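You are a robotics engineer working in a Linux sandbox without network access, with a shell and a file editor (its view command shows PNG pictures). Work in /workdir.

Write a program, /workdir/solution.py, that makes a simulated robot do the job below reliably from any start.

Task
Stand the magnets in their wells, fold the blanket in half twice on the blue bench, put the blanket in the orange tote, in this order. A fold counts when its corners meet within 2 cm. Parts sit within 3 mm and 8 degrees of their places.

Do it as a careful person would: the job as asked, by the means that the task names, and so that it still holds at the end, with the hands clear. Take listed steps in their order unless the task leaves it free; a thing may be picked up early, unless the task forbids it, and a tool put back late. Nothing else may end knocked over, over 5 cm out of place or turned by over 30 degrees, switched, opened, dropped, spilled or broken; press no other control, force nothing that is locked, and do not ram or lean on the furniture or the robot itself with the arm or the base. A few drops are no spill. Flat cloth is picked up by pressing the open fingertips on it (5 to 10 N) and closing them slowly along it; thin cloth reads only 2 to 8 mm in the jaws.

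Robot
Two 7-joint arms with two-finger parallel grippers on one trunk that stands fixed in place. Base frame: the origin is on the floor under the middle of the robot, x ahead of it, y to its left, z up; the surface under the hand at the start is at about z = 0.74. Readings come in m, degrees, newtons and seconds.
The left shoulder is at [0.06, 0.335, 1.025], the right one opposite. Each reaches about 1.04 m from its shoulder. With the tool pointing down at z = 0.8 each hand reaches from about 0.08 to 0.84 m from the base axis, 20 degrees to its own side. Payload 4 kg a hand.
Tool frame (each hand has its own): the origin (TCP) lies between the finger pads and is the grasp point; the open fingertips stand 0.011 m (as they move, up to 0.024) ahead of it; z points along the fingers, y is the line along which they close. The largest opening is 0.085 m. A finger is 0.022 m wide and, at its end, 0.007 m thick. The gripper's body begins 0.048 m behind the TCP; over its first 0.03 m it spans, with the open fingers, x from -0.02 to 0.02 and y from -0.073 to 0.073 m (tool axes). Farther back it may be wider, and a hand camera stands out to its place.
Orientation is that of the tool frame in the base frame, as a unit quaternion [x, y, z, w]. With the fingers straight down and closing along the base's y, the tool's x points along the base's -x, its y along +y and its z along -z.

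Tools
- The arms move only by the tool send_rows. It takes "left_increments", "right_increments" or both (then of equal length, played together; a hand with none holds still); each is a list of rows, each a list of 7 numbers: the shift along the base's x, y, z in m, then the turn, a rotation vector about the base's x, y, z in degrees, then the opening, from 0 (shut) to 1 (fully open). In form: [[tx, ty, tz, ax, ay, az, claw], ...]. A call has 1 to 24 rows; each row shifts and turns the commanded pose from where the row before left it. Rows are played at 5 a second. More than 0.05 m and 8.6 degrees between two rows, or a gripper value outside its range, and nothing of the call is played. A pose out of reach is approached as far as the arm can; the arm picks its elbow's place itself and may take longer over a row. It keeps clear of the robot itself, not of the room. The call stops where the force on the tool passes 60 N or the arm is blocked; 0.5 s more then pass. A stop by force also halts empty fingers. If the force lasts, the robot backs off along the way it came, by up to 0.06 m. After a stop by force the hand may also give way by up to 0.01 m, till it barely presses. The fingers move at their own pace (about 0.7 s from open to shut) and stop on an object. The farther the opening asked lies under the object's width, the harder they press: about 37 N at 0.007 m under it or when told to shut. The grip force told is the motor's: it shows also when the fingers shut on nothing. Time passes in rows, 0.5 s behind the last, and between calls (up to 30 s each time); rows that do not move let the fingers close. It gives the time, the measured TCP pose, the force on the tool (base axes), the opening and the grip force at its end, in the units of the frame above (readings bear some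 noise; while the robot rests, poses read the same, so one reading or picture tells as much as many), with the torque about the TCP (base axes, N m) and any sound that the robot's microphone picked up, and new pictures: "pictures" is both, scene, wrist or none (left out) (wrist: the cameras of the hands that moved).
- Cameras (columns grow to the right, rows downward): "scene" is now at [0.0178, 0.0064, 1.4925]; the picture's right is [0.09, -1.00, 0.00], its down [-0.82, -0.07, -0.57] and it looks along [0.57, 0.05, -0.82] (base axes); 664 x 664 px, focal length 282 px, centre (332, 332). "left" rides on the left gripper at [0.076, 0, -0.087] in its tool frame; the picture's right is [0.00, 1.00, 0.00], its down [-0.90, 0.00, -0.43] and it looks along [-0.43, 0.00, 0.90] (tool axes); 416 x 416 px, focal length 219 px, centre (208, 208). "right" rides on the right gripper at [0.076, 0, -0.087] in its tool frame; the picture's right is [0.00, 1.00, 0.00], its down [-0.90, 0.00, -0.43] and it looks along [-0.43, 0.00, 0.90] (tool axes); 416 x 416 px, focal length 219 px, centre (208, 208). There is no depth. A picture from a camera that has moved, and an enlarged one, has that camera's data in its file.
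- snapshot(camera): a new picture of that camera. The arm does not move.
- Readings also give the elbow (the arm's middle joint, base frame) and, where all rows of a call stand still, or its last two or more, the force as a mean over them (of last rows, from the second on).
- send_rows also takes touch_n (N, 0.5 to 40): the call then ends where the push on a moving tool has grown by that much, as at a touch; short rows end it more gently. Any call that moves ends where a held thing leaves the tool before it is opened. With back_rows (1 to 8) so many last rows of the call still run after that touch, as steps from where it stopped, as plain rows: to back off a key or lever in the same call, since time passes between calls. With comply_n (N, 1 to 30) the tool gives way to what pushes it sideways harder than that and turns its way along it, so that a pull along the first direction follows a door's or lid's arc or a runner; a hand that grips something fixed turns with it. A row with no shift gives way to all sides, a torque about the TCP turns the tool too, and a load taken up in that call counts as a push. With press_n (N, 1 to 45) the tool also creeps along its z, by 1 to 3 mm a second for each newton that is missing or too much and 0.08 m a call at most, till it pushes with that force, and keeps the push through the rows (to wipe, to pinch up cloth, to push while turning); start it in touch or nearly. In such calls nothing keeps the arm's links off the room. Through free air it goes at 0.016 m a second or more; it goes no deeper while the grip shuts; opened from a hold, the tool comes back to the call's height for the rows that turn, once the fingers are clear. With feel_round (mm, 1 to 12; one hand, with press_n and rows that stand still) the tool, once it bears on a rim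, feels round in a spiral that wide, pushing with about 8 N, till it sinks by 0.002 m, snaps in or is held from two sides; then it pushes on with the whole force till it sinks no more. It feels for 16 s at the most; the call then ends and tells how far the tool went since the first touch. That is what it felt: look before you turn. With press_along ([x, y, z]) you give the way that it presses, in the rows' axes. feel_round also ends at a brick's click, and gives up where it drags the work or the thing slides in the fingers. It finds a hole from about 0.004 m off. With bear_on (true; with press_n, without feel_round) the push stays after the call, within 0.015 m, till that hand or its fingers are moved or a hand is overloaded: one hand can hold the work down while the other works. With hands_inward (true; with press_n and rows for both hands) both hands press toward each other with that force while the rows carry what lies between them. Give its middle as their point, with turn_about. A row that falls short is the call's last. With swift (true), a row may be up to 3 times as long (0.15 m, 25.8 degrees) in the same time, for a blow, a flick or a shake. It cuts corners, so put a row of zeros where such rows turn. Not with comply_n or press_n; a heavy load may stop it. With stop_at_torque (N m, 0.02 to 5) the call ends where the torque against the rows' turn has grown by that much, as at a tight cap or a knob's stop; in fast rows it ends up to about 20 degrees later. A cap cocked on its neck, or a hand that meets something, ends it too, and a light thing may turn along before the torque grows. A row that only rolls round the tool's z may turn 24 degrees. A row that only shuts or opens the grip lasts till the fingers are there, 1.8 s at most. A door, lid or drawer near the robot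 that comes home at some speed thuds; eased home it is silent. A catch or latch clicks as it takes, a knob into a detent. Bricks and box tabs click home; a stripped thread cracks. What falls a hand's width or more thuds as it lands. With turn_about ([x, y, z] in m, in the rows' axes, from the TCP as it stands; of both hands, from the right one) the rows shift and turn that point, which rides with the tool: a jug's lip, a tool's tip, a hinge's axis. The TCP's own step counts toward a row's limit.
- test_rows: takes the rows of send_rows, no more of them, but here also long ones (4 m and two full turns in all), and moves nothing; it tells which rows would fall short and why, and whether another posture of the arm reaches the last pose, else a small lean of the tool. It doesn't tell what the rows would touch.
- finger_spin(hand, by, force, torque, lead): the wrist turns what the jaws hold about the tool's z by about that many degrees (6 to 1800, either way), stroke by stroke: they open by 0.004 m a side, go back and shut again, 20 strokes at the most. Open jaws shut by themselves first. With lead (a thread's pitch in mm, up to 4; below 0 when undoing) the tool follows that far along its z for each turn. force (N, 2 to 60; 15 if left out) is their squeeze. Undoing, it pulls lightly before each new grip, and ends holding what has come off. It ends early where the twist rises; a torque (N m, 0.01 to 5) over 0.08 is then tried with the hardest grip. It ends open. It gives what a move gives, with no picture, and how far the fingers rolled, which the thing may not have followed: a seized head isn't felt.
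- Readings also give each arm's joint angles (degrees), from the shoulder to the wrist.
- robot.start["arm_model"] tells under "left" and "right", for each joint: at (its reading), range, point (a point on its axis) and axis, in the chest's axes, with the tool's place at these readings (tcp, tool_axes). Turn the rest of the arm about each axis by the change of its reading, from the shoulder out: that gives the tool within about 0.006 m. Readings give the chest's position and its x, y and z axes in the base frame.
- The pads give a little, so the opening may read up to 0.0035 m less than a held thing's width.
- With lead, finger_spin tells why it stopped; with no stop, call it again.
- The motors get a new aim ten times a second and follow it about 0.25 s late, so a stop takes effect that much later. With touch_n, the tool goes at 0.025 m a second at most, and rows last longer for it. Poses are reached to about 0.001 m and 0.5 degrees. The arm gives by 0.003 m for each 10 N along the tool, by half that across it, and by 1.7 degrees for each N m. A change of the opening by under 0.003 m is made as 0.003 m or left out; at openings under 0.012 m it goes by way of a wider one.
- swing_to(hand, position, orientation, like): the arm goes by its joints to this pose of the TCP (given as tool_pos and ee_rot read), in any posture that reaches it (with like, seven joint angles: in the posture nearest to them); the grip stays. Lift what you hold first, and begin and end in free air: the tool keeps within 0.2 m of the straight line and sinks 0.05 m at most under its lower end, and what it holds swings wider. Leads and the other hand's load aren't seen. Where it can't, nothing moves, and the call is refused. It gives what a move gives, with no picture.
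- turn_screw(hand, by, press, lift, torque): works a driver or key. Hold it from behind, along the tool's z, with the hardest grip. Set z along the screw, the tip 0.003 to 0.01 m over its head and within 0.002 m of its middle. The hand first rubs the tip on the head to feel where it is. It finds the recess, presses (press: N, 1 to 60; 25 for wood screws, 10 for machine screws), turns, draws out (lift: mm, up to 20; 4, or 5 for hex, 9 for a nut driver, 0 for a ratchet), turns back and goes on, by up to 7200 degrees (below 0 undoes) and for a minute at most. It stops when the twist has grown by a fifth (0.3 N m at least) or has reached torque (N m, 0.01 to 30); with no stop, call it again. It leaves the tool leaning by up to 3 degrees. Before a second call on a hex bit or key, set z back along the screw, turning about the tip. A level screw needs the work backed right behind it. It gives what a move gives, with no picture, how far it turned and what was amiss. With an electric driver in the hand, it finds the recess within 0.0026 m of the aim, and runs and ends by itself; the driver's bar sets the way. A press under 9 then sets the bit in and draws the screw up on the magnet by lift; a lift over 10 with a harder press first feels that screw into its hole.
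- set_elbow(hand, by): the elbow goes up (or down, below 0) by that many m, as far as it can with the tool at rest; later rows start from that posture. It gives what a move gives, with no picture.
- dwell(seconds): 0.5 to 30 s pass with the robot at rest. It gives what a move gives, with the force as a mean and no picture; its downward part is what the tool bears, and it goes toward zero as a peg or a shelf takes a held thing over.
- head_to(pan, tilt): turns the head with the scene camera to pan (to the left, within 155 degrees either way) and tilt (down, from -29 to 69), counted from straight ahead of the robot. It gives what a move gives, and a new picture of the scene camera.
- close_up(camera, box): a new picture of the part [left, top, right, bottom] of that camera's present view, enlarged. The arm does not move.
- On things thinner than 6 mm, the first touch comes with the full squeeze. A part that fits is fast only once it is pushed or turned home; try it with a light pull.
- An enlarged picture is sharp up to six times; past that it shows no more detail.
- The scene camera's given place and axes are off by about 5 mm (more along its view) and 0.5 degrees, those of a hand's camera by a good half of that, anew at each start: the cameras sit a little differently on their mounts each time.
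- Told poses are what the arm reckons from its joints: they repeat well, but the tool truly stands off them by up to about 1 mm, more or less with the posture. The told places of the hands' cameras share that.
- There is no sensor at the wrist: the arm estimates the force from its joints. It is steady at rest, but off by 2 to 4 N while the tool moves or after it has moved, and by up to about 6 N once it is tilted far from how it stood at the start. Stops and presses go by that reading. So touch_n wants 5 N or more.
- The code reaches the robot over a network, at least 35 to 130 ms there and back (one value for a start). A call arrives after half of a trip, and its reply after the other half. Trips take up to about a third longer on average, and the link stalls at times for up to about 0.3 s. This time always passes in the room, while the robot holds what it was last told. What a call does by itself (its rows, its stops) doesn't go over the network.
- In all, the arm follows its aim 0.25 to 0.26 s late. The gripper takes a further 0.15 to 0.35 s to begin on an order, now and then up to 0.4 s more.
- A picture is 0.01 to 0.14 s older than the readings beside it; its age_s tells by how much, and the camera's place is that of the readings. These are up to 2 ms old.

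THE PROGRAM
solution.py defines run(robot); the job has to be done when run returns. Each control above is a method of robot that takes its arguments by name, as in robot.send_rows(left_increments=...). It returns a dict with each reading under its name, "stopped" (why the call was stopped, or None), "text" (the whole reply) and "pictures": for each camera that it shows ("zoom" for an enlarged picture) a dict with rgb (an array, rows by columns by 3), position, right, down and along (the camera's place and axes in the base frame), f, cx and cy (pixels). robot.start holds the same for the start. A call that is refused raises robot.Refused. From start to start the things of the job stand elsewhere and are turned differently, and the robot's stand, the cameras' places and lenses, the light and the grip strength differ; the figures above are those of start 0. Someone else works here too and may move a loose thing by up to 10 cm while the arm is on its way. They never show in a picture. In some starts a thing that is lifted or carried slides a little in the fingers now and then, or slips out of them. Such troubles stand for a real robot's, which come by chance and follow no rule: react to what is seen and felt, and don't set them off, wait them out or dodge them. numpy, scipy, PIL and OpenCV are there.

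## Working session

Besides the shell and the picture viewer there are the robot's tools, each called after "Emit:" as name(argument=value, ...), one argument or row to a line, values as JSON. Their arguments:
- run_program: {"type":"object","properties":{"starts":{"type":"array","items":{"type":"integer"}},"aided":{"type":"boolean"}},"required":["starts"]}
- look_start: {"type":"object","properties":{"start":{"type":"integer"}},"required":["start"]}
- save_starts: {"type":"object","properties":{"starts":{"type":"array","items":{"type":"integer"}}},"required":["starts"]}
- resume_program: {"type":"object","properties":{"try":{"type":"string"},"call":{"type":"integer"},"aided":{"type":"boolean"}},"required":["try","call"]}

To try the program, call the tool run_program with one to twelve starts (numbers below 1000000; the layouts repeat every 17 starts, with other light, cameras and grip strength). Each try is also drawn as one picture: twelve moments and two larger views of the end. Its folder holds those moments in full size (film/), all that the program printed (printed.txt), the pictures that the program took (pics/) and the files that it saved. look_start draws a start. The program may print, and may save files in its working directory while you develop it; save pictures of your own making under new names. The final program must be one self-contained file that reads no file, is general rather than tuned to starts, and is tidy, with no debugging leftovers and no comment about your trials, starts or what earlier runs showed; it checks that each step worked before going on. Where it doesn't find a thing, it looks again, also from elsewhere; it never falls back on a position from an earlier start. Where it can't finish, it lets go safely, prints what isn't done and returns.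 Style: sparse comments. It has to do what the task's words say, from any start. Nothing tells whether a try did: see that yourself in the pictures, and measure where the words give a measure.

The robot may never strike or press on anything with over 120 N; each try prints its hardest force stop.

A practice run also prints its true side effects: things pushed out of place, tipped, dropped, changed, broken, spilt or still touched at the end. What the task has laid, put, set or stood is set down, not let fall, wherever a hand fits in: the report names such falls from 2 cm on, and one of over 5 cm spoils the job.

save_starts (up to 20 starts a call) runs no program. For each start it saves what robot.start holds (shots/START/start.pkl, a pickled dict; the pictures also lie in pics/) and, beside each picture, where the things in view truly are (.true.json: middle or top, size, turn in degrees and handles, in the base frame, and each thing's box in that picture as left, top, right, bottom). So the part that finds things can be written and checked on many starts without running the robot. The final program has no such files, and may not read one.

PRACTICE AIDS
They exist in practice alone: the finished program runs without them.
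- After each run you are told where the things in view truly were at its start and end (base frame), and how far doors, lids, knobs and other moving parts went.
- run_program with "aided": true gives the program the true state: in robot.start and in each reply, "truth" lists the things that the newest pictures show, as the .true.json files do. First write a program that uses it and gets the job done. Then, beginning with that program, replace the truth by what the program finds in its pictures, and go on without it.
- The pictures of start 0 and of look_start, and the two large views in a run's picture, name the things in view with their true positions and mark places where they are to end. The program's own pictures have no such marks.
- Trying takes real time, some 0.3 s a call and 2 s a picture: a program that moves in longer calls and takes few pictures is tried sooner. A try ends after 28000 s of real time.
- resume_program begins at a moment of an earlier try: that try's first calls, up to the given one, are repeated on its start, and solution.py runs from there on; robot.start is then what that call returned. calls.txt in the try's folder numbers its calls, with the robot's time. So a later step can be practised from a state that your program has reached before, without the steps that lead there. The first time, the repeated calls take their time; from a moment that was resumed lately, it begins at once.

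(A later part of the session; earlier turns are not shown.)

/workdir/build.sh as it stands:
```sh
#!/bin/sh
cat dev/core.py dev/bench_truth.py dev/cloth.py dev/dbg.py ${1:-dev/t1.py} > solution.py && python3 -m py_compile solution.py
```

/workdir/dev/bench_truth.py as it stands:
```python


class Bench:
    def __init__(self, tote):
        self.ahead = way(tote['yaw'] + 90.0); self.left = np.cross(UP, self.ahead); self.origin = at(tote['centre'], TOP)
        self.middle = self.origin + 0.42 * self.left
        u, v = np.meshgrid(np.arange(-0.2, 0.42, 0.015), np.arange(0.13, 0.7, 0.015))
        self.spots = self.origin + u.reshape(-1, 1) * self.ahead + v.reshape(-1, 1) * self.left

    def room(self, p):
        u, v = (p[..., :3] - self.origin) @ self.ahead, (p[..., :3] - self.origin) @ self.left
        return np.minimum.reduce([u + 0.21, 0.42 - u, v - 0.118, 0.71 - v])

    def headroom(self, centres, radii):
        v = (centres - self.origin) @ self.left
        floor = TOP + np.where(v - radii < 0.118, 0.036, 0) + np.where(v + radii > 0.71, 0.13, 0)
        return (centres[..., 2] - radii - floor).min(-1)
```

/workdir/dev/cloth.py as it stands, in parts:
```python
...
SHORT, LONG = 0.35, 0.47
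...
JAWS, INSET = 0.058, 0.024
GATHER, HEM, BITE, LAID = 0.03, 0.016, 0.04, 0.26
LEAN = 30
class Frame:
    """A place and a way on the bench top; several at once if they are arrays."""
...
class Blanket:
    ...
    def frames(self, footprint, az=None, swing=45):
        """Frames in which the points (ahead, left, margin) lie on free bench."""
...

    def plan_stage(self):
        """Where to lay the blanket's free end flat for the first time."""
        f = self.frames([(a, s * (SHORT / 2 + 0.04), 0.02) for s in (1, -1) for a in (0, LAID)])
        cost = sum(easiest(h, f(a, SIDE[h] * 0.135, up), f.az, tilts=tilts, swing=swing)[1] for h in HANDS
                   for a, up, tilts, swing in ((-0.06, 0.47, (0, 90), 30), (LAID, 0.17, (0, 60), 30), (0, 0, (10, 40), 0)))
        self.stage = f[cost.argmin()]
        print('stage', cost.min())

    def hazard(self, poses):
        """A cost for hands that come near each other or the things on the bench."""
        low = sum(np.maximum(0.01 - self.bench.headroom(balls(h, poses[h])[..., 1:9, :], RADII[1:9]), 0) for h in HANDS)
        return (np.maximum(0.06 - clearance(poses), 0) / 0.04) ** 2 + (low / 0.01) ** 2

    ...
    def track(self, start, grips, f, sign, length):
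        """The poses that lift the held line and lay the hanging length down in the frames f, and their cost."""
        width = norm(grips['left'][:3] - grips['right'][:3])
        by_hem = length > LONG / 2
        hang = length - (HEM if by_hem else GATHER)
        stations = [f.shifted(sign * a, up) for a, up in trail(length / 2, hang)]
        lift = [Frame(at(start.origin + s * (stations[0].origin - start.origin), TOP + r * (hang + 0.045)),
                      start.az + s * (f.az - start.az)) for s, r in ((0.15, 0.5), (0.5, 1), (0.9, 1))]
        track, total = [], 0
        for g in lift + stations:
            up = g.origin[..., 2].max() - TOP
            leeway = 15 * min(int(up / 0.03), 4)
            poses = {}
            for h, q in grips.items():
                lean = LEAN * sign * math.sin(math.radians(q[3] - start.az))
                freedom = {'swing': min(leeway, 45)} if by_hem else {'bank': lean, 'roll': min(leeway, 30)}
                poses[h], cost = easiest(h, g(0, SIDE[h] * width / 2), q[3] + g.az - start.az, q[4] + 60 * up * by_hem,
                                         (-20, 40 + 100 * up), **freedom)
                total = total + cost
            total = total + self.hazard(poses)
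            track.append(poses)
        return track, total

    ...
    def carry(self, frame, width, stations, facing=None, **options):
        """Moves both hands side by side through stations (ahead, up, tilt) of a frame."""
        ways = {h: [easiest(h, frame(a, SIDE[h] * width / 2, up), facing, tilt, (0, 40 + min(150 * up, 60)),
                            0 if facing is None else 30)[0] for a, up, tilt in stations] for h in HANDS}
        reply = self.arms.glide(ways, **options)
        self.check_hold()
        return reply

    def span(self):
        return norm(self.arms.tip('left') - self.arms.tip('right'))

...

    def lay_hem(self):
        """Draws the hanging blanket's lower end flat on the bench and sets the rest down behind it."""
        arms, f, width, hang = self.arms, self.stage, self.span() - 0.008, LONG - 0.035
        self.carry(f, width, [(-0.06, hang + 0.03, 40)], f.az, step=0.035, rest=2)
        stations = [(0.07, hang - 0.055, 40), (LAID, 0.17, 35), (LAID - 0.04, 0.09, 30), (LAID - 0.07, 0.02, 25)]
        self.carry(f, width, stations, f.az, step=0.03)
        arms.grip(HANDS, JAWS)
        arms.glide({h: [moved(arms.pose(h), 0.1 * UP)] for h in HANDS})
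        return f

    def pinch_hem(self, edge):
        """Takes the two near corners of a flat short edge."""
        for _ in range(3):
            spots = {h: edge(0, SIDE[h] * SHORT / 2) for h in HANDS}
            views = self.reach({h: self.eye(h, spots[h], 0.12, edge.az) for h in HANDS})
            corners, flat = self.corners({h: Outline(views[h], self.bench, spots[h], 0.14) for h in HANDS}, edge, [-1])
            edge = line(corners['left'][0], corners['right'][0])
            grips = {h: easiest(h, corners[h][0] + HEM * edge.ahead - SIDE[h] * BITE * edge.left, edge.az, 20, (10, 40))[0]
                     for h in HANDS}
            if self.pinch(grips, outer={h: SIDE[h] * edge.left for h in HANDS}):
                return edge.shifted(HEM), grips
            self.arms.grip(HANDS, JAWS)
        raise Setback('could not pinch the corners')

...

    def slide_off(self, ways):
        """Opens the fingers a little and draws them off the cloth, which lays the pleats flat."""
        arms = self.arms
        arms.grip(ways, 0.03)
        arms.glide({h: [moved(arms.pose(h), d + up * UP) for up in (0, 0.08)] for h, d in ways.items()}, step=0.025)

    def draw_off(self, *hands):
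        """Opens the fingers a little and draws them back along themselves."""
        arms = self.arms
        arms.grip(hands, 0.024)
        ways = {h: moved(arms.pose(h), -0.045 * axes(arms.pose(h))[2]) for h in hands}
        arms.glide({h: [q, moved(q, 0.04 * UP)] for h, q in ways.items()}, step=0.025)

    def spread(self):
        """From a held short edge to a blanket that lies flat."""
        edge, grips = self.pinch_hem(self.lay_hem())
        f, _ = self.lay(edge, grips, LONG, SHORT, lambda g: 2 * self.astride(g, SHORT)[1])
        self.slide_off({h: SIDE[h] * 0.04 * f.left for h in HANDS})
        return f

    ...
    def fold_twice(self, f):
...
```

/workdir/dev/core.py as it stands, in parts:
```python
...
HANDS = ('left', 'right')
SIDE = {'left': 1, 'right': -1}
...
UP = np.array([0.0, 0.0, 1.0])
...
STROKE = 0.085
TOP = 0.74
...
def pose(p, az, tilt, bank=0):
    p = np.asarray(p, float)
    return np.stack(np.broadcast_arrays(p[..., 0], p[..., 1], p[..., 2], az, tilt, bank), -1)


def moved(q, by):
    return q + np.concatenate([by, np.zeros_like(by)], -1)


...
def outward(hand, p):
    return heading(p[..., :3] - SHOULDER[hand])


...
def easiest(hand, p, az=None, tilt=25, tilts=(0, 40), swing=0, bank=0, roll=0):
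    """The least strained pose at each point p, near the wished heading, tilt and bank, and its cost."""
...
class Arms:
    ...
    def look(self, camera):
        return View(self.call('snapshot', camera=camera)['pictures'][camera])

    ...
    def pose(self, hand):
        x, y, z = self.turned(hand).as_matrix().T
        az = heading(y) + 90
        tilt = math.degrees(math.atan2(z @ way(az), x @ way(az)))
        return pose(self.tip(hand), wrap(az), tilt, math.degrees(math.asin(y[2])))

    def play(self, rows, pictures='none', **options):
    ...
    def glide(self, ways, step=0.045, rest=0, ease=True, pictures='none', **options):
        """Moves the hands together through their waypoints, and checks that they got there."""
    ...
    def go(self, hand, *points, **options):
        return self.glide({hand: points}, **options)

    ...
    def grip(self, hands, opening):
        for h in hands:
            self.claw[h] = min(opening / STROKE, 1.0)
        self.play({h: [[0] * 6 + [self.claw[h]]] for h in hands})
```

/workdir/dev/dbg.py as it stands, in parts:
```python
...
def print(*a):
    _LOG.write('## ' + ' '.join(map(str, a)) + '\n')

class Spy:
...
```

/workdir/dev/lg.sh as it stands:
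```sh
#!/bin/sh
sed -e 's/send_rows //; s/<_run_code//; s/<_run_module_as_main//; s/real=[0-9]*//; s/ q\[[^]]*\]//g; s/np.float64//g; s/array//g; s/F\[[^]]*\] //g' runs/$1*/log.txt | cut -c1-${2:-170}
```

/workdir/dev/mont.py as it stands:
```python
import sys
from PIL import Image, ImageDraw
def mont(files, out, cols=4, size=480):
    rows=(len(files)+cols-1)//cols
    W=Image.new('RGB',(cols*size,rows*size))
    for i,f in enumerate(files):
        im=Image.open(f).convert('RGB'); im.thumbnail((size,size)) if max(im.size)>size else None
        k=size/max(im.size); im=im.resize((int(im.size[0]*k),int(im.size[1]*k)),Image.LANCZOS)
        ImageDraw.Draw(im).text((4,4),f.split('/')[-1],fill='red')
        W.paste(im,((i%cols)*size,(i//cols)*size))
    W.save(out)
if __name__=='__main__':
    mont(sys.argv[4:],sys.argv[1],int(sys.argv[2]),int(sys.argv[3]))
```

View /workdir/v/m.png

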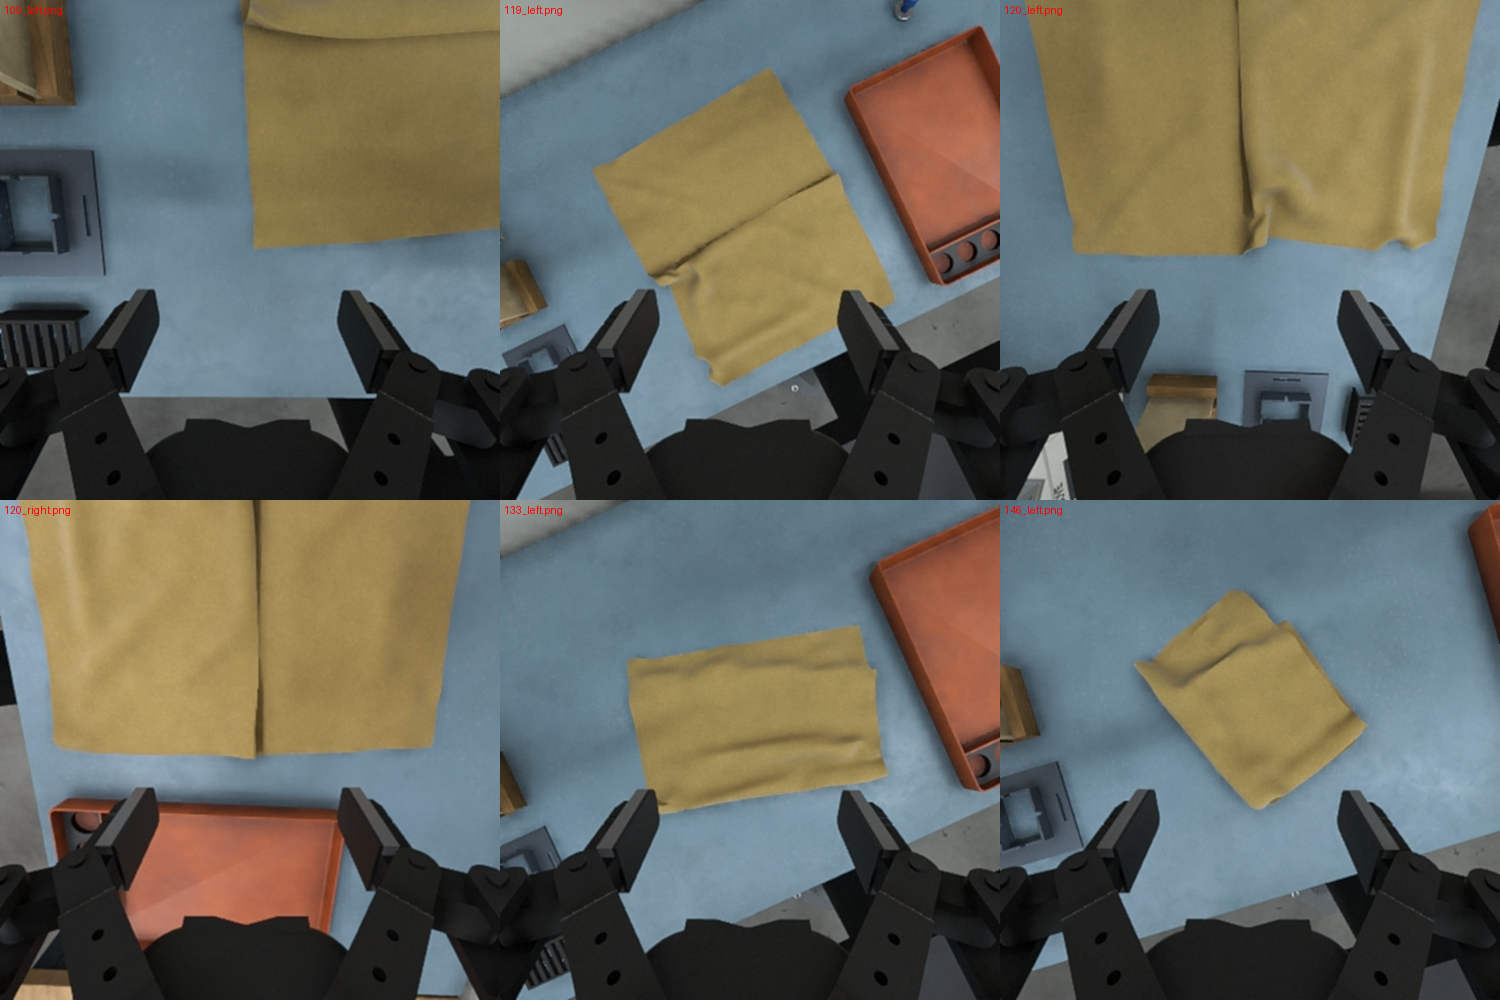

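```bash
cd /workdir; sh dev/lg.sh 020 200 | head -60; ls runs/020_start1/pics | grep png | tr '\n' ' '
```

```text
[1] snapshot look t=None  scene
     c [[0.652, -0.072, 0.872], [0.594, 0.262, 0.856], [0.633, 0.209, 1.307], [0.586, -0.075, 1.301]] open 0.09 top 1.321
## sheet 0.01171875
[2] carry t=227.6   | l [0.576 0.254 0.935] gap 0.0017 g30.3 | r [ 0.576 -0.036  0.935] gap 0.002 g4.5
     c [[0.826, -0.056, 0.741], [0.834, 0.299, 0.744], [0.609, 0.235, 0.924], [0.558, -0.046, 0.956]] open 0.58 top 0.966
[3] carry t=229.7   | l [0.43  0.254 0.76 ] gap 0.0017 g30.7 | r [ 0.431 -0.037  0.76 ] gap 0.002 g4.4
     c [[0.818, -0.041, 0.741], [0.808, 0.315, 0.744], [0.458, 0.232, 0.753], [0.422, -0.043, 0.788]] open 0.85 top 0.793
[4] grip t=231.2   | l [0.43  0.255 0.76 ] gap 0.0585 g0.1 | r [ 0.431 -0.037  0.76 ] gap 0.0575 g0.1
     c [[0.818, -0.041, 0.741], [0.808, 0.315, 0.744], [0.461, 0.268, 0.76], [0.416, -0.023, 0.799]] open 0.86 top 0.799
[5] _run_code t=233.2   | l [0.551 0.255 0.88 ] gap 0.0585 g0.0 | r [ 0.551 -0.037  0.88 ] gap 0.0581 g0.1
     c [[0.818, -0.041, 0.741], [0.808, 0.315, 0.744], [0.461, 0.268, 0.76], [0.43, -0.047, 0.75]] open 0.87 top 0.77
[6] swing_to swing<stand_back<inspect t=242.2   | r [ 0.556 -0.276  1.06 ] gap 0.0581 g0.1
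[7] view_from<survey<inspect t=244.6  left | l [0.661 0.119 1.04 ] gap 0.0853 g0.1
## crease [(([0.811, 0.313]), True), (([ 0.818, -0.039]), True)] 0.35147740381774223
[8] fold<fold_twice t=248.2  right+left | l [0.576 0.285 0.881] gap 0.0853 g0.1 | r [ 0.582 -0.019  0.881] gap 0.0853 g0.1
## crease [(([0.807, 0.311]), True), (([ 0.814, -0.037]), True)] 0.34813258122480295
## fold 0.3391080611571964
[9] pinch<fold<fold_twice t=254.4   | l [0.573 0.283 0.738] gap 0.0853 g0.0 | r [ 0.578 -0.018  0.738] gap 0.0853 g0.1
[10] pinch<fold<fold_twice t=266.4   | l [0.575 0.282 0.743] gap 0.0037 g24.6 | r [ 0.581 -0.016  0.743] gap 0.0051 g3.8
     c [[0.782, -0.047, 0.741], [0.773, 0.311, 0.744], [0.494, 0.269, 0.76], [0.468, -0.05, 0.75]] open 0.73 top 0.773
[11] pinch<fold<fold_twice t=268.0   | l [0.573 0.283 0.762] gap 0.0037 g24.6 | r [ 0.578 -0.018  0.76 ] gap 0.0024 g30.5
     c [[0.778, -0.047, 0.741], [0.772, 0.31, 0.744], [0.497, 0.268, 0.761], [0.465, -0.049, 0.75]] open 0.71 top 0.782
## gaps [0.0037, 0.0024]
[12] fold<fold_twice t=272.0  scene | l [0.33  0.282 0.987] gap 0.0037 g25.2 | r [ 0.336 -0.019  0.987] gap 0.0024 g30.9
     c [[0.323, -0.054, 0.788], [0.332, 0.3, 0.783], [0.317, 0.285, 0.781], [0.298, -0.048, 0.801]] open 0.07 top 1.004
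[13] fold<fold_twice t=276.0   | l [0.641 0.288 0.752] gap 0.0037 g25.0 | r [ 0.646 -0.012  0.754] gap 0.0024 g30.6
     c [[0.461, -0.057, 0.741], [0.445, 0.301, 0.741], [0.436, 0.286, 0.742], [0.47, -0.061, 0.743]] open 0.44 top 0.779
[14] grip<fold<fold_twice t=277.7   | l [0.64  0.287 0.752] gap 0.0405 g0.1 | r [ 0.645 -0.012  0.752] gap 0.0405 g0.0
     c [[0.461, -0.057, 0.741], [0.445, 0.301, 0.741], [0.435, 0.286, 0.742], [0.47, -0.061, 0.743]] open 0.47 top 0.772
[15] fold<fold_twice t=279.5   | l [0.666 0.287 0.823] gap 0.0405 g0.1 | r [ 0.67  -0.012  0.822] gap 0.0405 g0.0
[16] swing_to swing<inspect<fold_twice t=285.2   | l [0.502 0.146 0.96 ] gap 0.0405 g0.2
[17] view_from<survey<inspect t=286.5  left | l [0.503 0.147 0.96 ] gap 0.0853 g0.1
## crease [(([ 0.674, -0.042]), True), (([0.663, 0.307]), True), (([ 0.466, -0.052]), False), (([0.449, 0.297]), False)] 0.21132783250598872
## Traceback (most recent call last):
  File "solution.py", line 205, in call
    reply = getattr(self.robot, name)(**arguments)
  File "solution.py", line 855, in f
    r = getattr(s.r, name)(**k); s.n += 1; s.note(r)
           ~~~~~~~~~~~~^^
Refused: it found no way there; nothing moved

The above exception was the direct cause of the following exception:

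Traceback (most recent call last):
  File "solution.py", line 885, in run
    b.put_away(*b.fold_twice())
                ~~~~~~~~~~~~^^
  File "solution.py", line 834, in fold_twice
    f, sign = self.fold(outline, Frame(f.origin, f.az + turn), SHORT, LONG / 2, [1, -1],
              ~~~~~~~~~^^^^^^^^^^^^^^^^^^^^^^^^^^^^^^^^^^^^^^^^^^^^^^^^^^^^^^^^^^^^^^^^^
  File "solution.py", line 782, in fold
    arms.swing(h, moved(grips[h], hover * UP))
    ~~~~~~~~~~^^^^^^^^^^^^^^^^^^^^^^^^^^^^^^^^
  File "solution.py", line 296, in swing
099_scene.png 100_scene.png 107_left.png 108_left.png 108_right.png 114_scene.png 119_left.png 122_scene.png 
```

```bash
cd /workdir; P=runs/020_start1/pics; python3 dev/mont.py v/m.png 2 700 $P/107_left.png $P/108_left.png $P/108_right.png $P/119_left.png
```

```text
(no output)
```

View /workdir/v/m.png

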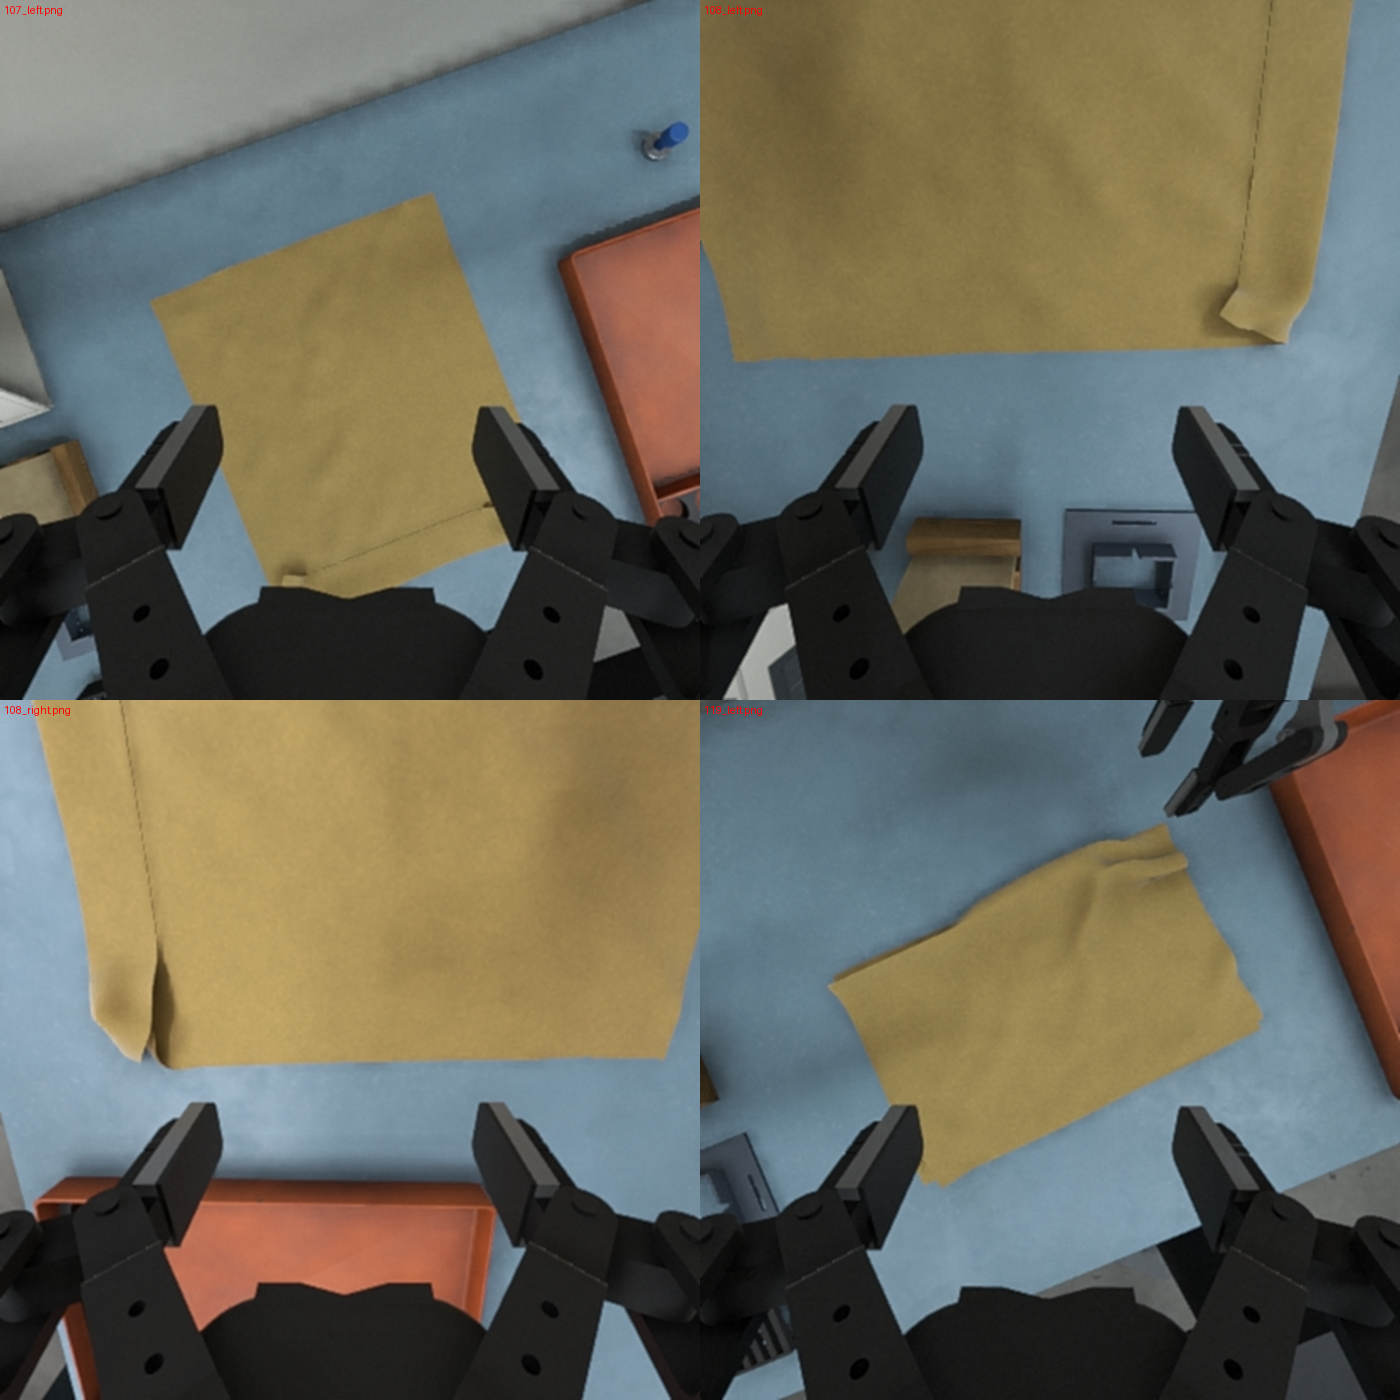

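```bash
cd /workdir; python3 - <<'EOF'
p='dev/cloth.py'; s=open(p).read()
s=s.replace("GATHER, HEM, BITE, LAID = 0.03, 0.016, 0.04, 0.26","GATHER, HEM, BITE = 0.03, 0.016, 0.04")
old=s[s.index("    def plan_stage("):s.index("    def hazard(")]
new='''    def plan_stage(self):
        """Where to lay the blanket out for the first time, with its free hem toward the robot."""
        f = self.frames([(a, s * (SHORT / 2 + 0.02), 0.015) for s in (1, -1) for a in (0, LONG - 0.04)])
        stations = ((-0.06, 0.47, (0, 90), 30), (LONG - 0.04, 0.03, (0, 50), 30), (0, 0, (10, 40), 0))
        cost = sum(easiest(h, f(a, SIDE[h] * 0.135, up), f.az, tilts=tilts, swing=swing)[1] for h in HANDS
                   for a, up, tilts, swing in stations)
        self.stage = f[cost.argmin()]
        print('stage', cost.min())

'''
s=s.replace(old,new)
old=s[s.index("    def lay_hem("):s.index("    def pinch_hem(")]
new='''    def lay_hem(self):
        """Draws the hanging blanket out on the bench, away from the robot, and lets go."""
        arms, f, width, hang = self.arms, self.stage, self.span() - 0.008, LONG - 0.035
        self.carry(f, width, [(-0.06, hang + 0.03, 40)], f.az, step=0.035, rest=2)
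        self.carry(f, width, [(0.07, hang - 0.055, 40), (hang - 0.05, 0.07, 35), (hang - 0.005, 0.03, 35)], f.az, step=0.03)
        arms.grip(HANDS, JAWS)
        arms.glide({h: [moved(arms.pose(h), 0.03 * UP), moved(arms.pose(h), 0.12 * UP - 0.08 * f.ahead)] for h in HANDS})
        return f

'''
s=s.replace(old,new)
s=s.replace("(0, 40 + min(150 * up, 60)),","(0, 45 + min(200 * up, 55)),")
old=s[s.index("    def slide_off("):s.index("    def draw_off(")]
new='''    def smooth_off(self, f):
        """Opens the fingers along the bench, as they were shut, and strokes the corners outward."""
        arms, opening = self.arms, 0.04
        share = np.r_[0, 0, 0, np.linspace(0.3, 1, 6), np.ones(7)]
        rows = {}
        for h in HANDS:
            out = SIDE[h] * f.left
            steps = np.diff(np.r_[0, share])[:, None] * opening / 2 * out
            steps[-6:-1] += 0.004 * (0.5 * out - f.ahead)
            rows[h] = np.c_[steps, np.zeros_like(steps), share * opening / STROKE]
            arms.claw[h] = opening / STROKE
        arms.play(rows, press_n=5, press_along=[0, 0, -1])
        arms.glide({h: [moved(arms.pose(h), 0.08 * UP)] for h in HANDS}, step=0.025)

'''
s=s.replace(old,new)
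s=s.replace("        self.slide_off({h: SIDE[h] * 0.04 * f.left for h in HANDS})\n","        self.smooth_off(f)\n")
s=s.replace("freedom = {'swing': min(leeway, 45)} if by_hem","freedom = {'swing': min(leeway, 45), 'roll': min(leeway, 15)} if by_hem")
open(p,'w').write(s)
EOF
python3 dev/chk_plan.py 1 2 4 | grep -v -E 'clr|^laying'
cat > dev/t3.py <<'EOF'

def run(robot):
    robot = Spy(robot)
    try:
        arms = Arms(robot)
        arms.look('scene')
        bench = Bench(dict(centre=[0.52,-0.265,0.756], yaw=-90))
        b = Blanket(arms, bench)
        arms.claw = {h: 0 for h in HANDS}
        b.stage = Frame(np.array([0.47, 0.125, TOP]), 0.0)
        b.fold_twice(b.spread())
    except Exception:
        print(_tb.format_exc())
    arms.look('scene')
EOF
./build.sh dev/t3.py
```

```text
===== 1
stage 0.1830106483451954
  stage [-0.09  0.51] -22.5 sheet [0.06 0.34] 0.0
       l 0.38(-29,10,0) 0.47(-25,20,0) 0.63(-10,40,0) 0.63(8,60,0) 0.64(8,60,15) 0.61(15,40,0) 0.36(20,0,0) 0.35(21,-5,0)
       r 0.54(-87,20,0) 0.59(-81,30,0) 0.63(-43,50,0) 0.64(-35,70,0) 0.63(-5,70,0) 0.60(-32,50,0) 0.38(-69,20,0) 0.37(-49,10,0)
  fold1 [0.09 0.37] -7.5 1 [0.91 0.14]
       l 0.52(-84,10,0) 0.49(-85,10,-15) 0.54(-89,10,-30) 0.62(-93,10,-30) 0.64(-94,10,-30) 0.48(-96,10,-30) 0.44(-96,10,-15) 0.39(-118,35,-30)
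       r 0.55(68,10,0) 0.48(54,0,30) 0.55(60,10,30) 0.62(59,10,30) 0.63(59,10,30) 0.50(50,10,30) 0.46(49,10,15) 0.45(30,-5,30)
  fold2 -97.5 [0.06 0.31] -82.5 1 6.6s (array([ 0.49,  0.03,  0.74, 97.5 , 10.  ,  0.  ]), np.float64(0.0))
       l 0.63(14,10,0) 0.61(4,10,30) 0.63(16,10,30) 0.64(30,10,30) 0.64(34,10,30) 0.56(22,10,30) 0.54(18,10,30) 0.53(14,10,30)
       r 0.54(-70,40,0) 0.62(-71,40,30) 0.53(-63,40,30) 0.42(-51,40,30) 0.39(-47,40,30) 0.49(-58,40,30) 0.52(-61,40,30) 0.56(-62,40,30)
===== 2
stage 0.7447009569841241
  stage [-0.15  0.39] -7.5 sheet [0.1  0.39] -15.0
       l 0.40(-25,10,0) 0.51(-25,20,0) 0.63(-3,50,0) 0.67(-3,80,0) 0.71(-1,80,-15) 0.64(-7,60,0) 0.50(-36,10,0) 0.47(-38,10,0)
       r 0.61(-68,20,0) 0.60(-54,40,0) 0.62(-27,70,0) 0.68(4,90,0) 0.74(4,80,15) 0.65(-22,70,-15) 0.61(-73,20,-15) 0.67(-85,35,0)
  fold1 [-0.03  0.36] 0.0 1 [27.43  0.36]
       l 0.66(77,30,0) 0.54(71,20,30) 0.58(85,30,30) 0.60(93,30,30) 0.60(96,30,30) 0.45(98,30,30) 0.40(98,30,15) 0.36(51,-20,30)
       r 0.67(43,30,0) 0.60(38,30,30) 0.62(52,40,30) 0.61(55,30,45) 0.63(53,20,45) 0.57(49,20,30) 0.54(47,20,15) 0.52(31,5,30)
  fold2 -90.0 [-0.    0.31] -67.5 1 6.0s (array([  0.54,   0.21,   0.74, 112.5 ,  35.  ,   0.  ]), np.float64(0.26318410395794145))
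       l 0.51(5,20,0) 0.52(-5,20,30) 0.55(10,20,30) 0.57(28,20,30) 0.57(32,20,30) 0.54(16,10,30) 0.53(11,10,30) 0.52(8,10,30)
       r 0.66(-70,40,0) 0.63(-64,40,0) 0.61(-58,50,30) 0.56(-39,40,30) 0.53(-34,40,30) 0.61(-45,40,30) 0.64(-47,40,30) 0.67(-49,40,30)
===== 4
stage 183.1085828496398
  stage [-0.09  0.31] 30.0 sheet [-0.    0.43] 90.0
       l 0.63(40,20,0) 0.60(53,40,0) 0.64(56,60,0) 0.64(53,60,15) 0.63(40,60,0) 0.64(69,50,15) 0.67(106,-10,15) 0.75(103,-20,0)
       r 0.36(5,10,0) 0.46(9,20,0) 0.63(2,40,0) 0.63(26,70,0) 0.65(9,70,0) 0.62(34,50,15) 0.55(72,10,0) 0.54(75,10,0)
  fold1 [0.03 0.42] 37.5 1 [  0.78 127.51]
       l 0.60(6,20,0) 0.64(7,20,-30) 0.64(-25,30,-30) 0.65(-50,20,-60) 0.67(-64,30,-60) 0.64(-62,30,-30) 0.59(-48,10,-30) 0.57(-45,10,-30)
       r 0.63(-40,10,0) 0.56(-35,10,-30) 0.61(-55,10,-30) 0.64(-80,10,-30) 0.64(-86,10,-30) 0.48(-85,10,-30) 0.44(-85,10,-15) 0.39(-57,-20,-30)
  fold2 127.5 [-0.05  0.39] 97.5 1 5.5s (array([ 0.49, -0.27,  0.74, 52.5 , 10.  ,  0.  ]), np.float64(0.0006013391983445117))
       l 0.70(59,40,0) 0.63(56,50,0) 0.62(46,50,-30) 0.56(26,40,-30) 0.53(20,40,-30) 0.59(33,40,-30) 0.61(36,40,-30) 0.63(39,40,-30)
       r 0.61(-5,10,0) 0.61(3,10,-30) 0.59(-12,10,-30) 0.56(-31,10,-30) 0.55(-36,10,-30) 0.46(-22,10,-30) 0.50(-14,0,-30) 0.46(-11,5,-30)
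```

Emit:
resume_program(
  try="007_start1",
  call=73,
  aided=true,
)

```text
start 1: the program ran to its end; ended at 360 s after 43 calls; force stops 0; side effects: none; picture: runs/024_start1/film.png
truly, at the start (base frame, m): magnet middle [0.575, -0.422, 0.757], turned 58.0 degrees; magnet middle [0.352, -0.42, 0.757], turned 84.0 degrees; magnet middle [0.464, -0.437, 0.757], turned -59.0 degrees; magnet middle [0.646, -0.451, 0.757], turned -143.0 degrees; magnet middle [0.78, -0.303, 0.757], turned -150.0 degrees; blanket middle [0.621, 0.149, 0.76], its own corners [[0.463, 0.176, 0.741], [0.582, 0.106, 0.741], [0.682, 0.225, 0.746], [0.626, 0.102, 0.741]], 23% lying open; blue bench top [0.625, 0.234, 0.74], turned 90.0 degrees; orange tote top [0.548, -0.265, 0.744], turned -90.0 degrees; spool washer middle [0.56, -0.585, 0.745], turned -90.0 degrees; small wire spool middle [0.45, -0.628, 0.769], turned -90.0 degrees; tote middle [0.52, -0.265, 0.756], turned -90.0 degrees; brake disc middle [0.56, -0.66, 0.745], turned -90.0 degrees; brake spring middle [0.61, -0.725, 0.75], turned -90.0 degrees; wing nut middle [0.61, -0.795, 0.75], turned -90.0 degrees
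truly, at the end (base frame, m): magnet middle [0.575, -0.422, 0.757], turned 58.0 degrees; magnet middle [0.352, -0.42, 0.757], turned 84.0 degrees; magnet middle [0.464, -0.437, 0.757], turned -59.0 degrees; magnet middle [0.646, -0.451, 0.757], turned -143.0 degrees; magnet middle [0.78, -0.303, 0.757], turned -150.0 degrees; blanket middle [0.625, 0.108, 0.745], its own corners [[0.75, 0.051, 0.741], [0.715, 0.062, 0.741], [0.769, 0.081, 0.741], [0.766, 0.059, 0.741]], 27% lying open; blue bench top [0.625, 0.234, 0.74], turned 90.0 degrees; orange tote top [0.548, -0.265, 0.744], turned -90.0 degrees; tote middle [0.52, -0.265, 0.756], turned -90.0 degrees; firebrick liner middle [0.64, 0.474, 0.803], turned -90.0 degrees; flue top middle [0.5, 0.497, 0.75], turned -90.0 degrees; firebrick liner middle [0.64, 0.526, 0.803], turned -90.0 degrees; liner comb middle [0.64, 0.5, 0.752], turned -90.0 degrees; fire grate middle [0.38, 0.5, 0.752], turned 0.0 degrees
```

```bash
cd /workdir; sh dev/lg.sh 024 230; ls runs/024_start1/pics | grep png | tr '\n' ' '
```

```text
[1] snapshot look t=None  scene
     c [[0.652, -0.072, 0.872], [0.594, 0.262, 0.856], [0.633, 0.209, 1.307], [0.586, -0.075, 1.301]] open 0.09 top 1.321
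## stage 0.1830106483451954
[2] carry<lay_hem<spread t=224.8   | l [0.41  0.269 1.205] gap 0.0017 g30.4 | r [ 0.411 -0.021  1.205] gap 0.002 g4.8
     c [[0.441, -0.039, 0.785], [0.405, 0.305, 0.778], [0.446, 0.253, 1.205], [0.388, -0.021, 1.223]] open 0.09 top 1.236
[3] carry<lay_hem<spread t=230.2   | l [0.895 0.27  0.775] gap 0.0017 g30.9 | r [ 0.895 -0.019  0.775] gap 0.002 g4.3
     c [[0.491, -0.06, 0.741], [0.47, 0.296, 0.741], [0.93, 0.258, 0.763], [0.871, -0.025, 0.79]] open 0.89 top 0.806
[4] carry<lay_hem<spread t=231.0   | l [0.899 0.269 0.77 ] gap 0.0017 g30.8 | r [ 0.9  -0.02  0.77] gap 0.002 g4.8
     c [[0.495, -0.061, 0.741], [0.472, 0.295, 0.741], [0.934, 0.259, 0.756], [0.876, -0.026, 0.786]] open 0.89 top 0.802
[5] grip<lay_hem<spread t=232.5   | l [0.899 0.27  0.77 ] gap 0.0585 g0.0 | r [ 0.9  -0.02  0.77] gap 0.0575 g0.0
     c [[0.495, -0.061, 0.741], [0.472, 0.295, 0.741], [0.948, 0.293, 0.741], [0.949, -0.043, 0.756]] open 0.97 top 0.758
[6] lay_hem<spread t=234.5   | l [0.819 0.269 0.891] gap 0.0585 g0.1 | r [ 0.82  -0.019  0.891] gap 0.0575 g0.0
[7] reach<pinch_hem<spread t=237.4   | l [0.534 0.495 1.06 ] gap 0.0853 g0.1
[8] swing_to swing<reach<pinch_hem t=245.9   | r [ 0.556 -0.276  1.06 ] gap 0.0581 g0.1
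[9] reach<pinch_hem<spread t=248.6  right+left | l [0.44 0.3  0.86] gap 0.0853 g0.1 | r [ 0.44  -0.049  0.86 ] gap 0.0853 g0.0
## corners [(([0.474, 0.293]), True), (([ 0.497, -0.06 ]), True)]
[10] pinch<pinch_hem<spread t=250.6   | l [0.49  0.283 0.744] gap 0.0585 g0.0 | r [ 0.512 -0.049  0.744] gap 0.0585 g0.1
[11] pinch<pinch_hem<spread t=255.3   | l [0.494 0.255 0.742] gap 0.002 g31.2 | r [ 0.513 -0.019  0.744] gap 0.0024 g31.1
     c [[0.495, -0.021, 0.742], [0.485, 0.255, 0.741], [0.94, 0.303, 0.741], [0.949, -0.042, 0.755]] open 0.94 top 0.758
[12] pinch<pinch_hem<spread t=256.4   | l [0.492 0.255 0.762] gap 0.0017 g30.3 | r [ 0.51  -0.02   0.762] gap 0.0024 g31.1
     c [[0.492, -0.022, 0.76], [0.483, 0.254, 0.76], [0.939, 0.304, 0.741], [0.949, -0.041, 0.755]] open 0.94 top 0.776
## laying 0.7562637296095495 [0.59  0.075 0.74 ] 3.8011896558382148 1
[13] lay<spread t=263.2   | l [0.886 0.232 1.219] gap 0.0017 g30.5 | r [ 0.904 -0.042  1.218] gap 0.0024 g30.1
     c [[0.897, -0.045, 1.203], [0.882, 0.23, 1.212], [0.866, 0.219, 0.77], [0.949, -0.105, 0.818]] open 0.14 top 1.239
[14] lay<spread t=268.6   | l [0.396 0.2   0.779] gap 0.0017 g30.7 | r [ 0.414 -0.074  0.78 ] gap 0.0024 g30.6
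     c [[0.396, -0.075, 0.779], [0.388, 0.2, 0.777], [0.842, 0.22, 0.741], [0.815, -0.129, 0.741]] open 0.9 top 0.795
[15] lay<spread t=270.3   | l [0.363 0.196 0.752] gap 0.0017 g31.2 | r [ 0.38  -0.076  0.752] gap 0.0024 g31.0
     c [[0.362, -0.077, 0.751], [0.354, 0.196, 0.752], [0.809, 0.245, 0.741], [0.818, -0.107, 0.741]] open 0.94 top 0.767
[16] smooth_off<spread t=274.1   | l [0.342 0.224 0.74 ] gap 0.0405 g1.2 | r [ 0.364 -0.106  0.742] gap 0.0408 g1.3
     c [[0.335, -0.12, 0.741], [0.33, 0.227, 0.741], [0.795, 0.247, 0.741], [0.808, -0.102, 0.741]] open 0.99 top 0.753
[17] smooth_off<spread t=276.0   | l [0.34  0.224 0.818] gap 0.0401 g0.0 | r [ 0.362 -0.107  0.82 ] gap 0.0405 g0.0
     c [[0.335, -0.123, 0.741], [0.327, 0.223, 0.741], [0.792, 0.247, 0.741], [0.807, -0.102, 0.741]] open 0.99 top 0.753
[18] reach<inspect<measure t=278.8  right+left | l [0.519 0.11  1.052] gap 0.0853 g0.1 | r [ 0.557 -0.277  1.06 ] gap 0.0853 g0.0
## corners [(([0.792, 0.245]), True), (([0.32 , 0.221]), True), (([ 0.807, -0.102]), True), (([ 0.336, -0.116]), True)]
## size [(0.4734926927177459), (0.4708076795635198)] [0.348 0.337] 0.9697431610942251
[19] reach<fold<fold_twice t=282.4  right+left | l [0.558 0.21  0.922] gap 0.0853 g0.1 | r [ 0.571 -0.084  0.922] gap 0.0853 g0.1
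## corners [(([0.792, 0.244]), True), (([0.318, 0.22 ]), True), (([ 0.806, -0.1  ]), True), (([ 0.335, -0.117]), True)]
## crease [0.563 0.062 0.74 ] 2.5932049772185946 0.341121332513932
[20] pinch<fold<fold_twice t=284.8   | l [0.555 0.208 0.737] gap 0.0853 g0.0 | r [ 0.569 -0.085  0.737] gap 0.0853 g0.1
[21] pinch<fold<fold_twice t=292.1   | l [0.558 0.207 0.743] gap 0.0122 g31.1 | r [ 0.571 -0.084  0.743] gap 0.0024 g29.9
     c [[0.375, -0.124, 0.741], [0.368, 0.225, 0.741], [0.761, 0.248, 0.741], [0.772, -0.105, 0.741]] open 0.84 top 0.776
[22] pinch<fold<fold_twice t=293.3   | l [0.555 0.208 0.761] gap 0.0119 g29.1 | r [ 0.569 -0.085  0.762] gap 0.0024 g29.6
     c [[0.373, -0.122, 0.741], [0.364, 0.222, 0.741], [0.762, 0.245, 0.741], [0.769, -0.106, 0.741]] open 0.84 top 0.795
## laying 0.8283578757535469 [0.605 0.09  0.74 ] -12.406795022781406 1
[23] lay<fold<fold_twice t=301.0   | l [0.82  0.192 0.97 ] gap 0.0031 g4.4 | r [ 0.757 -0.093  0.97 ] gap 0.0024 g29.5
     c [[0.739, -0.114, 0.767], [0.838, 0.215, 0.783], [0.865, 0.201, 0.76], [0.772, -0.128, 0.774]] open 0.11 top 0.999
[24] lay<fold<fold_twice t=305.4   | l [0.551 0.252 0.752] gap 0.0031 g5.2 | r [ 0.489 -0.034  0.752] gap 0.0024 g29.6
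     c [[0.655, -0.102, 0.741], [0.721, 0.232, 0.75], [0.771, 0.222, 0.744], [0.67, -0.114, 0.741]] open 0.48 top 0.784
[25] grip<draw_off<fold t=306.5   | l [0.551 0.252 0.752] gap 0.0241 g0.1 | r [ 0.489 -0.034  0.753] gap 0.0245 g0.0
     c [[0.655, -0.102, 0.741], [0.722, 0.231, 0.75], [0.772, 0.221, 0.744], [0.67, -0.114, 0.741]] open 0.5 top 0.783
[26] draw_off<fold<fold_twice t=308.6   | l [0.537 0.278 0.826] gap 0.0241 g0.0 | r [ 0.467 -0.026  0.831] gap 0.0245 g0.1
     c [[0.655, -0.102, 0.741], [0.723, 0.231, 0.749], [0.772, 0.221, 0.744], [0.67, -0.114, 0.741]] open 0.52 top 0.757
[27] swing_to swing<reach<inspect t=315.1   | l [0.534 0.494 1.06 ] gap 0.0241 g0.0
[28] reach<inspect<measure t=318.4   | r [ 0.556 -0.276  1.06 ] gap 0.0853 g0.1
[29] reach<inspect<measure t=321.3  right+left | l [0.532 0.123 0.997] gap 0.0853 g0.1 | r [ 0.556 -0.276  1.06 ] gap 0.0853 g0.1
## corners [(([ 0.672, -0.114]), True), (([0.772, 0.217]), True), (([ 0.443, -0.046]), True), (([0.533, 0.275]), False)]
## size [(0.3464341788482128), (0.3327782262913833)] [0.239 0.246] 1.0232097264437692
[30] reach<fold<fold_twice t=324.4   | l [0.534 0.495 1.06 ] gap 0.0853 g0.0
[31] reach<fold<fold_twice t=325.1   | r [ 0.557 -0.275  1.06 ] gap 0.0853 g0.1
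[32] reach<fold<fold_twice t=328.8  right+left | l [0.699 0.058 0.85 ] gap 0.0853 g0.0 | r [0.513 0.112 0.85 ] gap 0.0853 g0.0
## corners [(([ 0.673, -0.113]), True), (([0.773, 0.219]), True), (([ 0.444, -0.05 ]), True), (([0.534, 0.293]), True)]
## crease [0.606 0.087 0.74 ] -106.52687037677916 0.24356985425239563
[33] pinch<fold<fold_twice t=330.8   | l [0.7   0.059 0.738] gap 0.0853 g0.2 | r [0.513 0.115 0.738] gap 0.0853 g0.2
     c [[0.655, -0.102, 0.741], [0.723, 0.231, 0.75], [0.772, 0.221, 0.744], [0.67, -0.114, 0.741]] open 0.52 top 0.761
[34] pinch<fold<fold_twice t=337.3   | l [0.702 0.058 0.746] gap 0.0037 g31.2 | r [0.514 0.116 0.749] gap 0.0037 g31.6
     c [[0.672, -0.063, 0.741], [0.722, 0.19, 0.75], [0.771, 0.179, 0.742], [0.694, -0.069, 0.741]] open 0.4 top 0.78
[35] pinch<fold<fold_twice t=338.5   | l [0.7   0.06  0.763] gap 0.0037 g31.0 | r [0.512 0.114 0.766] gap 0.0037 g31.0
     c [[0.675, -0.068, 0.741], [0.719, 0.187, 0.75], [0.768, 0.176, 0.746], [0.698, -0.072, 0.741]] open 0.41 top 0.797
## laying 0.3926088666211399 [0.62  0.105 0.74 ] -76.52687037677916 1
[36] lay<fold<fold_twice t=342.6   | l [ 0.751 -0.026  0.91 ] gap 0.0037 g30.6 | r [ 0.561 -0.07   0.91 ] gap 0.0037 g30.2
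     c [[0.762, -0.038, 0.77], [0.737, -0.024, 0.765], [0.782, -0.016, 0.77], [0.779, -0.039, 0.775]] open 0.08 top 0.938
[37] lay<fold<fold_twice t=346.2   | l [0.702 0.184 0.752] gap 0.0037 g30.6 | r [0.512 0.138 0.753] gap 0.0037 g30.4
     c [[0.749, 0.053, 0.741], [0.714, 0.063, 0.741], [0.768, 0.082, 0.741], [0.765, 0.062, 0.741]] open 0.25 top 0.782
[38] grip<draw_off<fold t=347.3   | l [0.702 0.184 0.752] gap 0.0245 g0.0 | r [0.512 0.138 0.752] gap 0.0241 g0.0
     c [[0.75, 0.052, 0.741], [0.715, 0.062, 0.741], [0.769, 0.082, 0.741], [0.766, 0.061, 0.741]] open 0.26 top 0.776
[39] draw_off<fold<fold_twice t=349.3   | l [0.688 0.203 0.83 ] gap 0.0245 g0.1 | r [0.48  0.148 0.822] gap 0.0235 g0.1
     c [[0.75, 0.051, 0.741], [0.715, 0.062, 0.741], [0.769, 0.081, 0.741], [0.766, 0.059, 0.741]] open 0.27 top 0.773
[40] reach<inspect<measure t=352.2   | l [0.534 0.495 1.061] gap 0.0853 g0.1
[41] swing_to swing<reach<inspect t=356.8   | r [ 0.557 -0.276  1.06 ] gap 0.0235 g0.0
[42] reach<inspect<measure t=359.7  right+left | l [0.546 0.135 0.945] gap 0.0853 g0.0 | r [ 0.556 -0.275  1.06 ] gap 0.0853 g0.2
## corners [(([0.765, 0.059]), True), (([0.727, 0.228]), True), (([ 0.541, -0.012]), True), (([0.496, 0.156]), True)]
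## size [(0.17304416073484696), (0.17409415660121447)] [0.235 0.242] 1.0769908814589668
[43] snapshot look t=None  scene
099_scene.png 100_scene.png 110_left.png 110_right.png 120_left.png 120_right.png 122_left.png 122_right.png 134_left.png 134_right.png 137_left.png 137_right.png 149_left.png 149_right.png 150_scene.png 
```

```bash
cd /workdir; P=runs/024_start1/pics; python3 dev/mont.py v/m.png 3 560 $P/120_left.png $P/122_left.png $P/134_left.png $P/137_left.png $P/137_right.png $P/149_left.png
```

```text
(no output)
```

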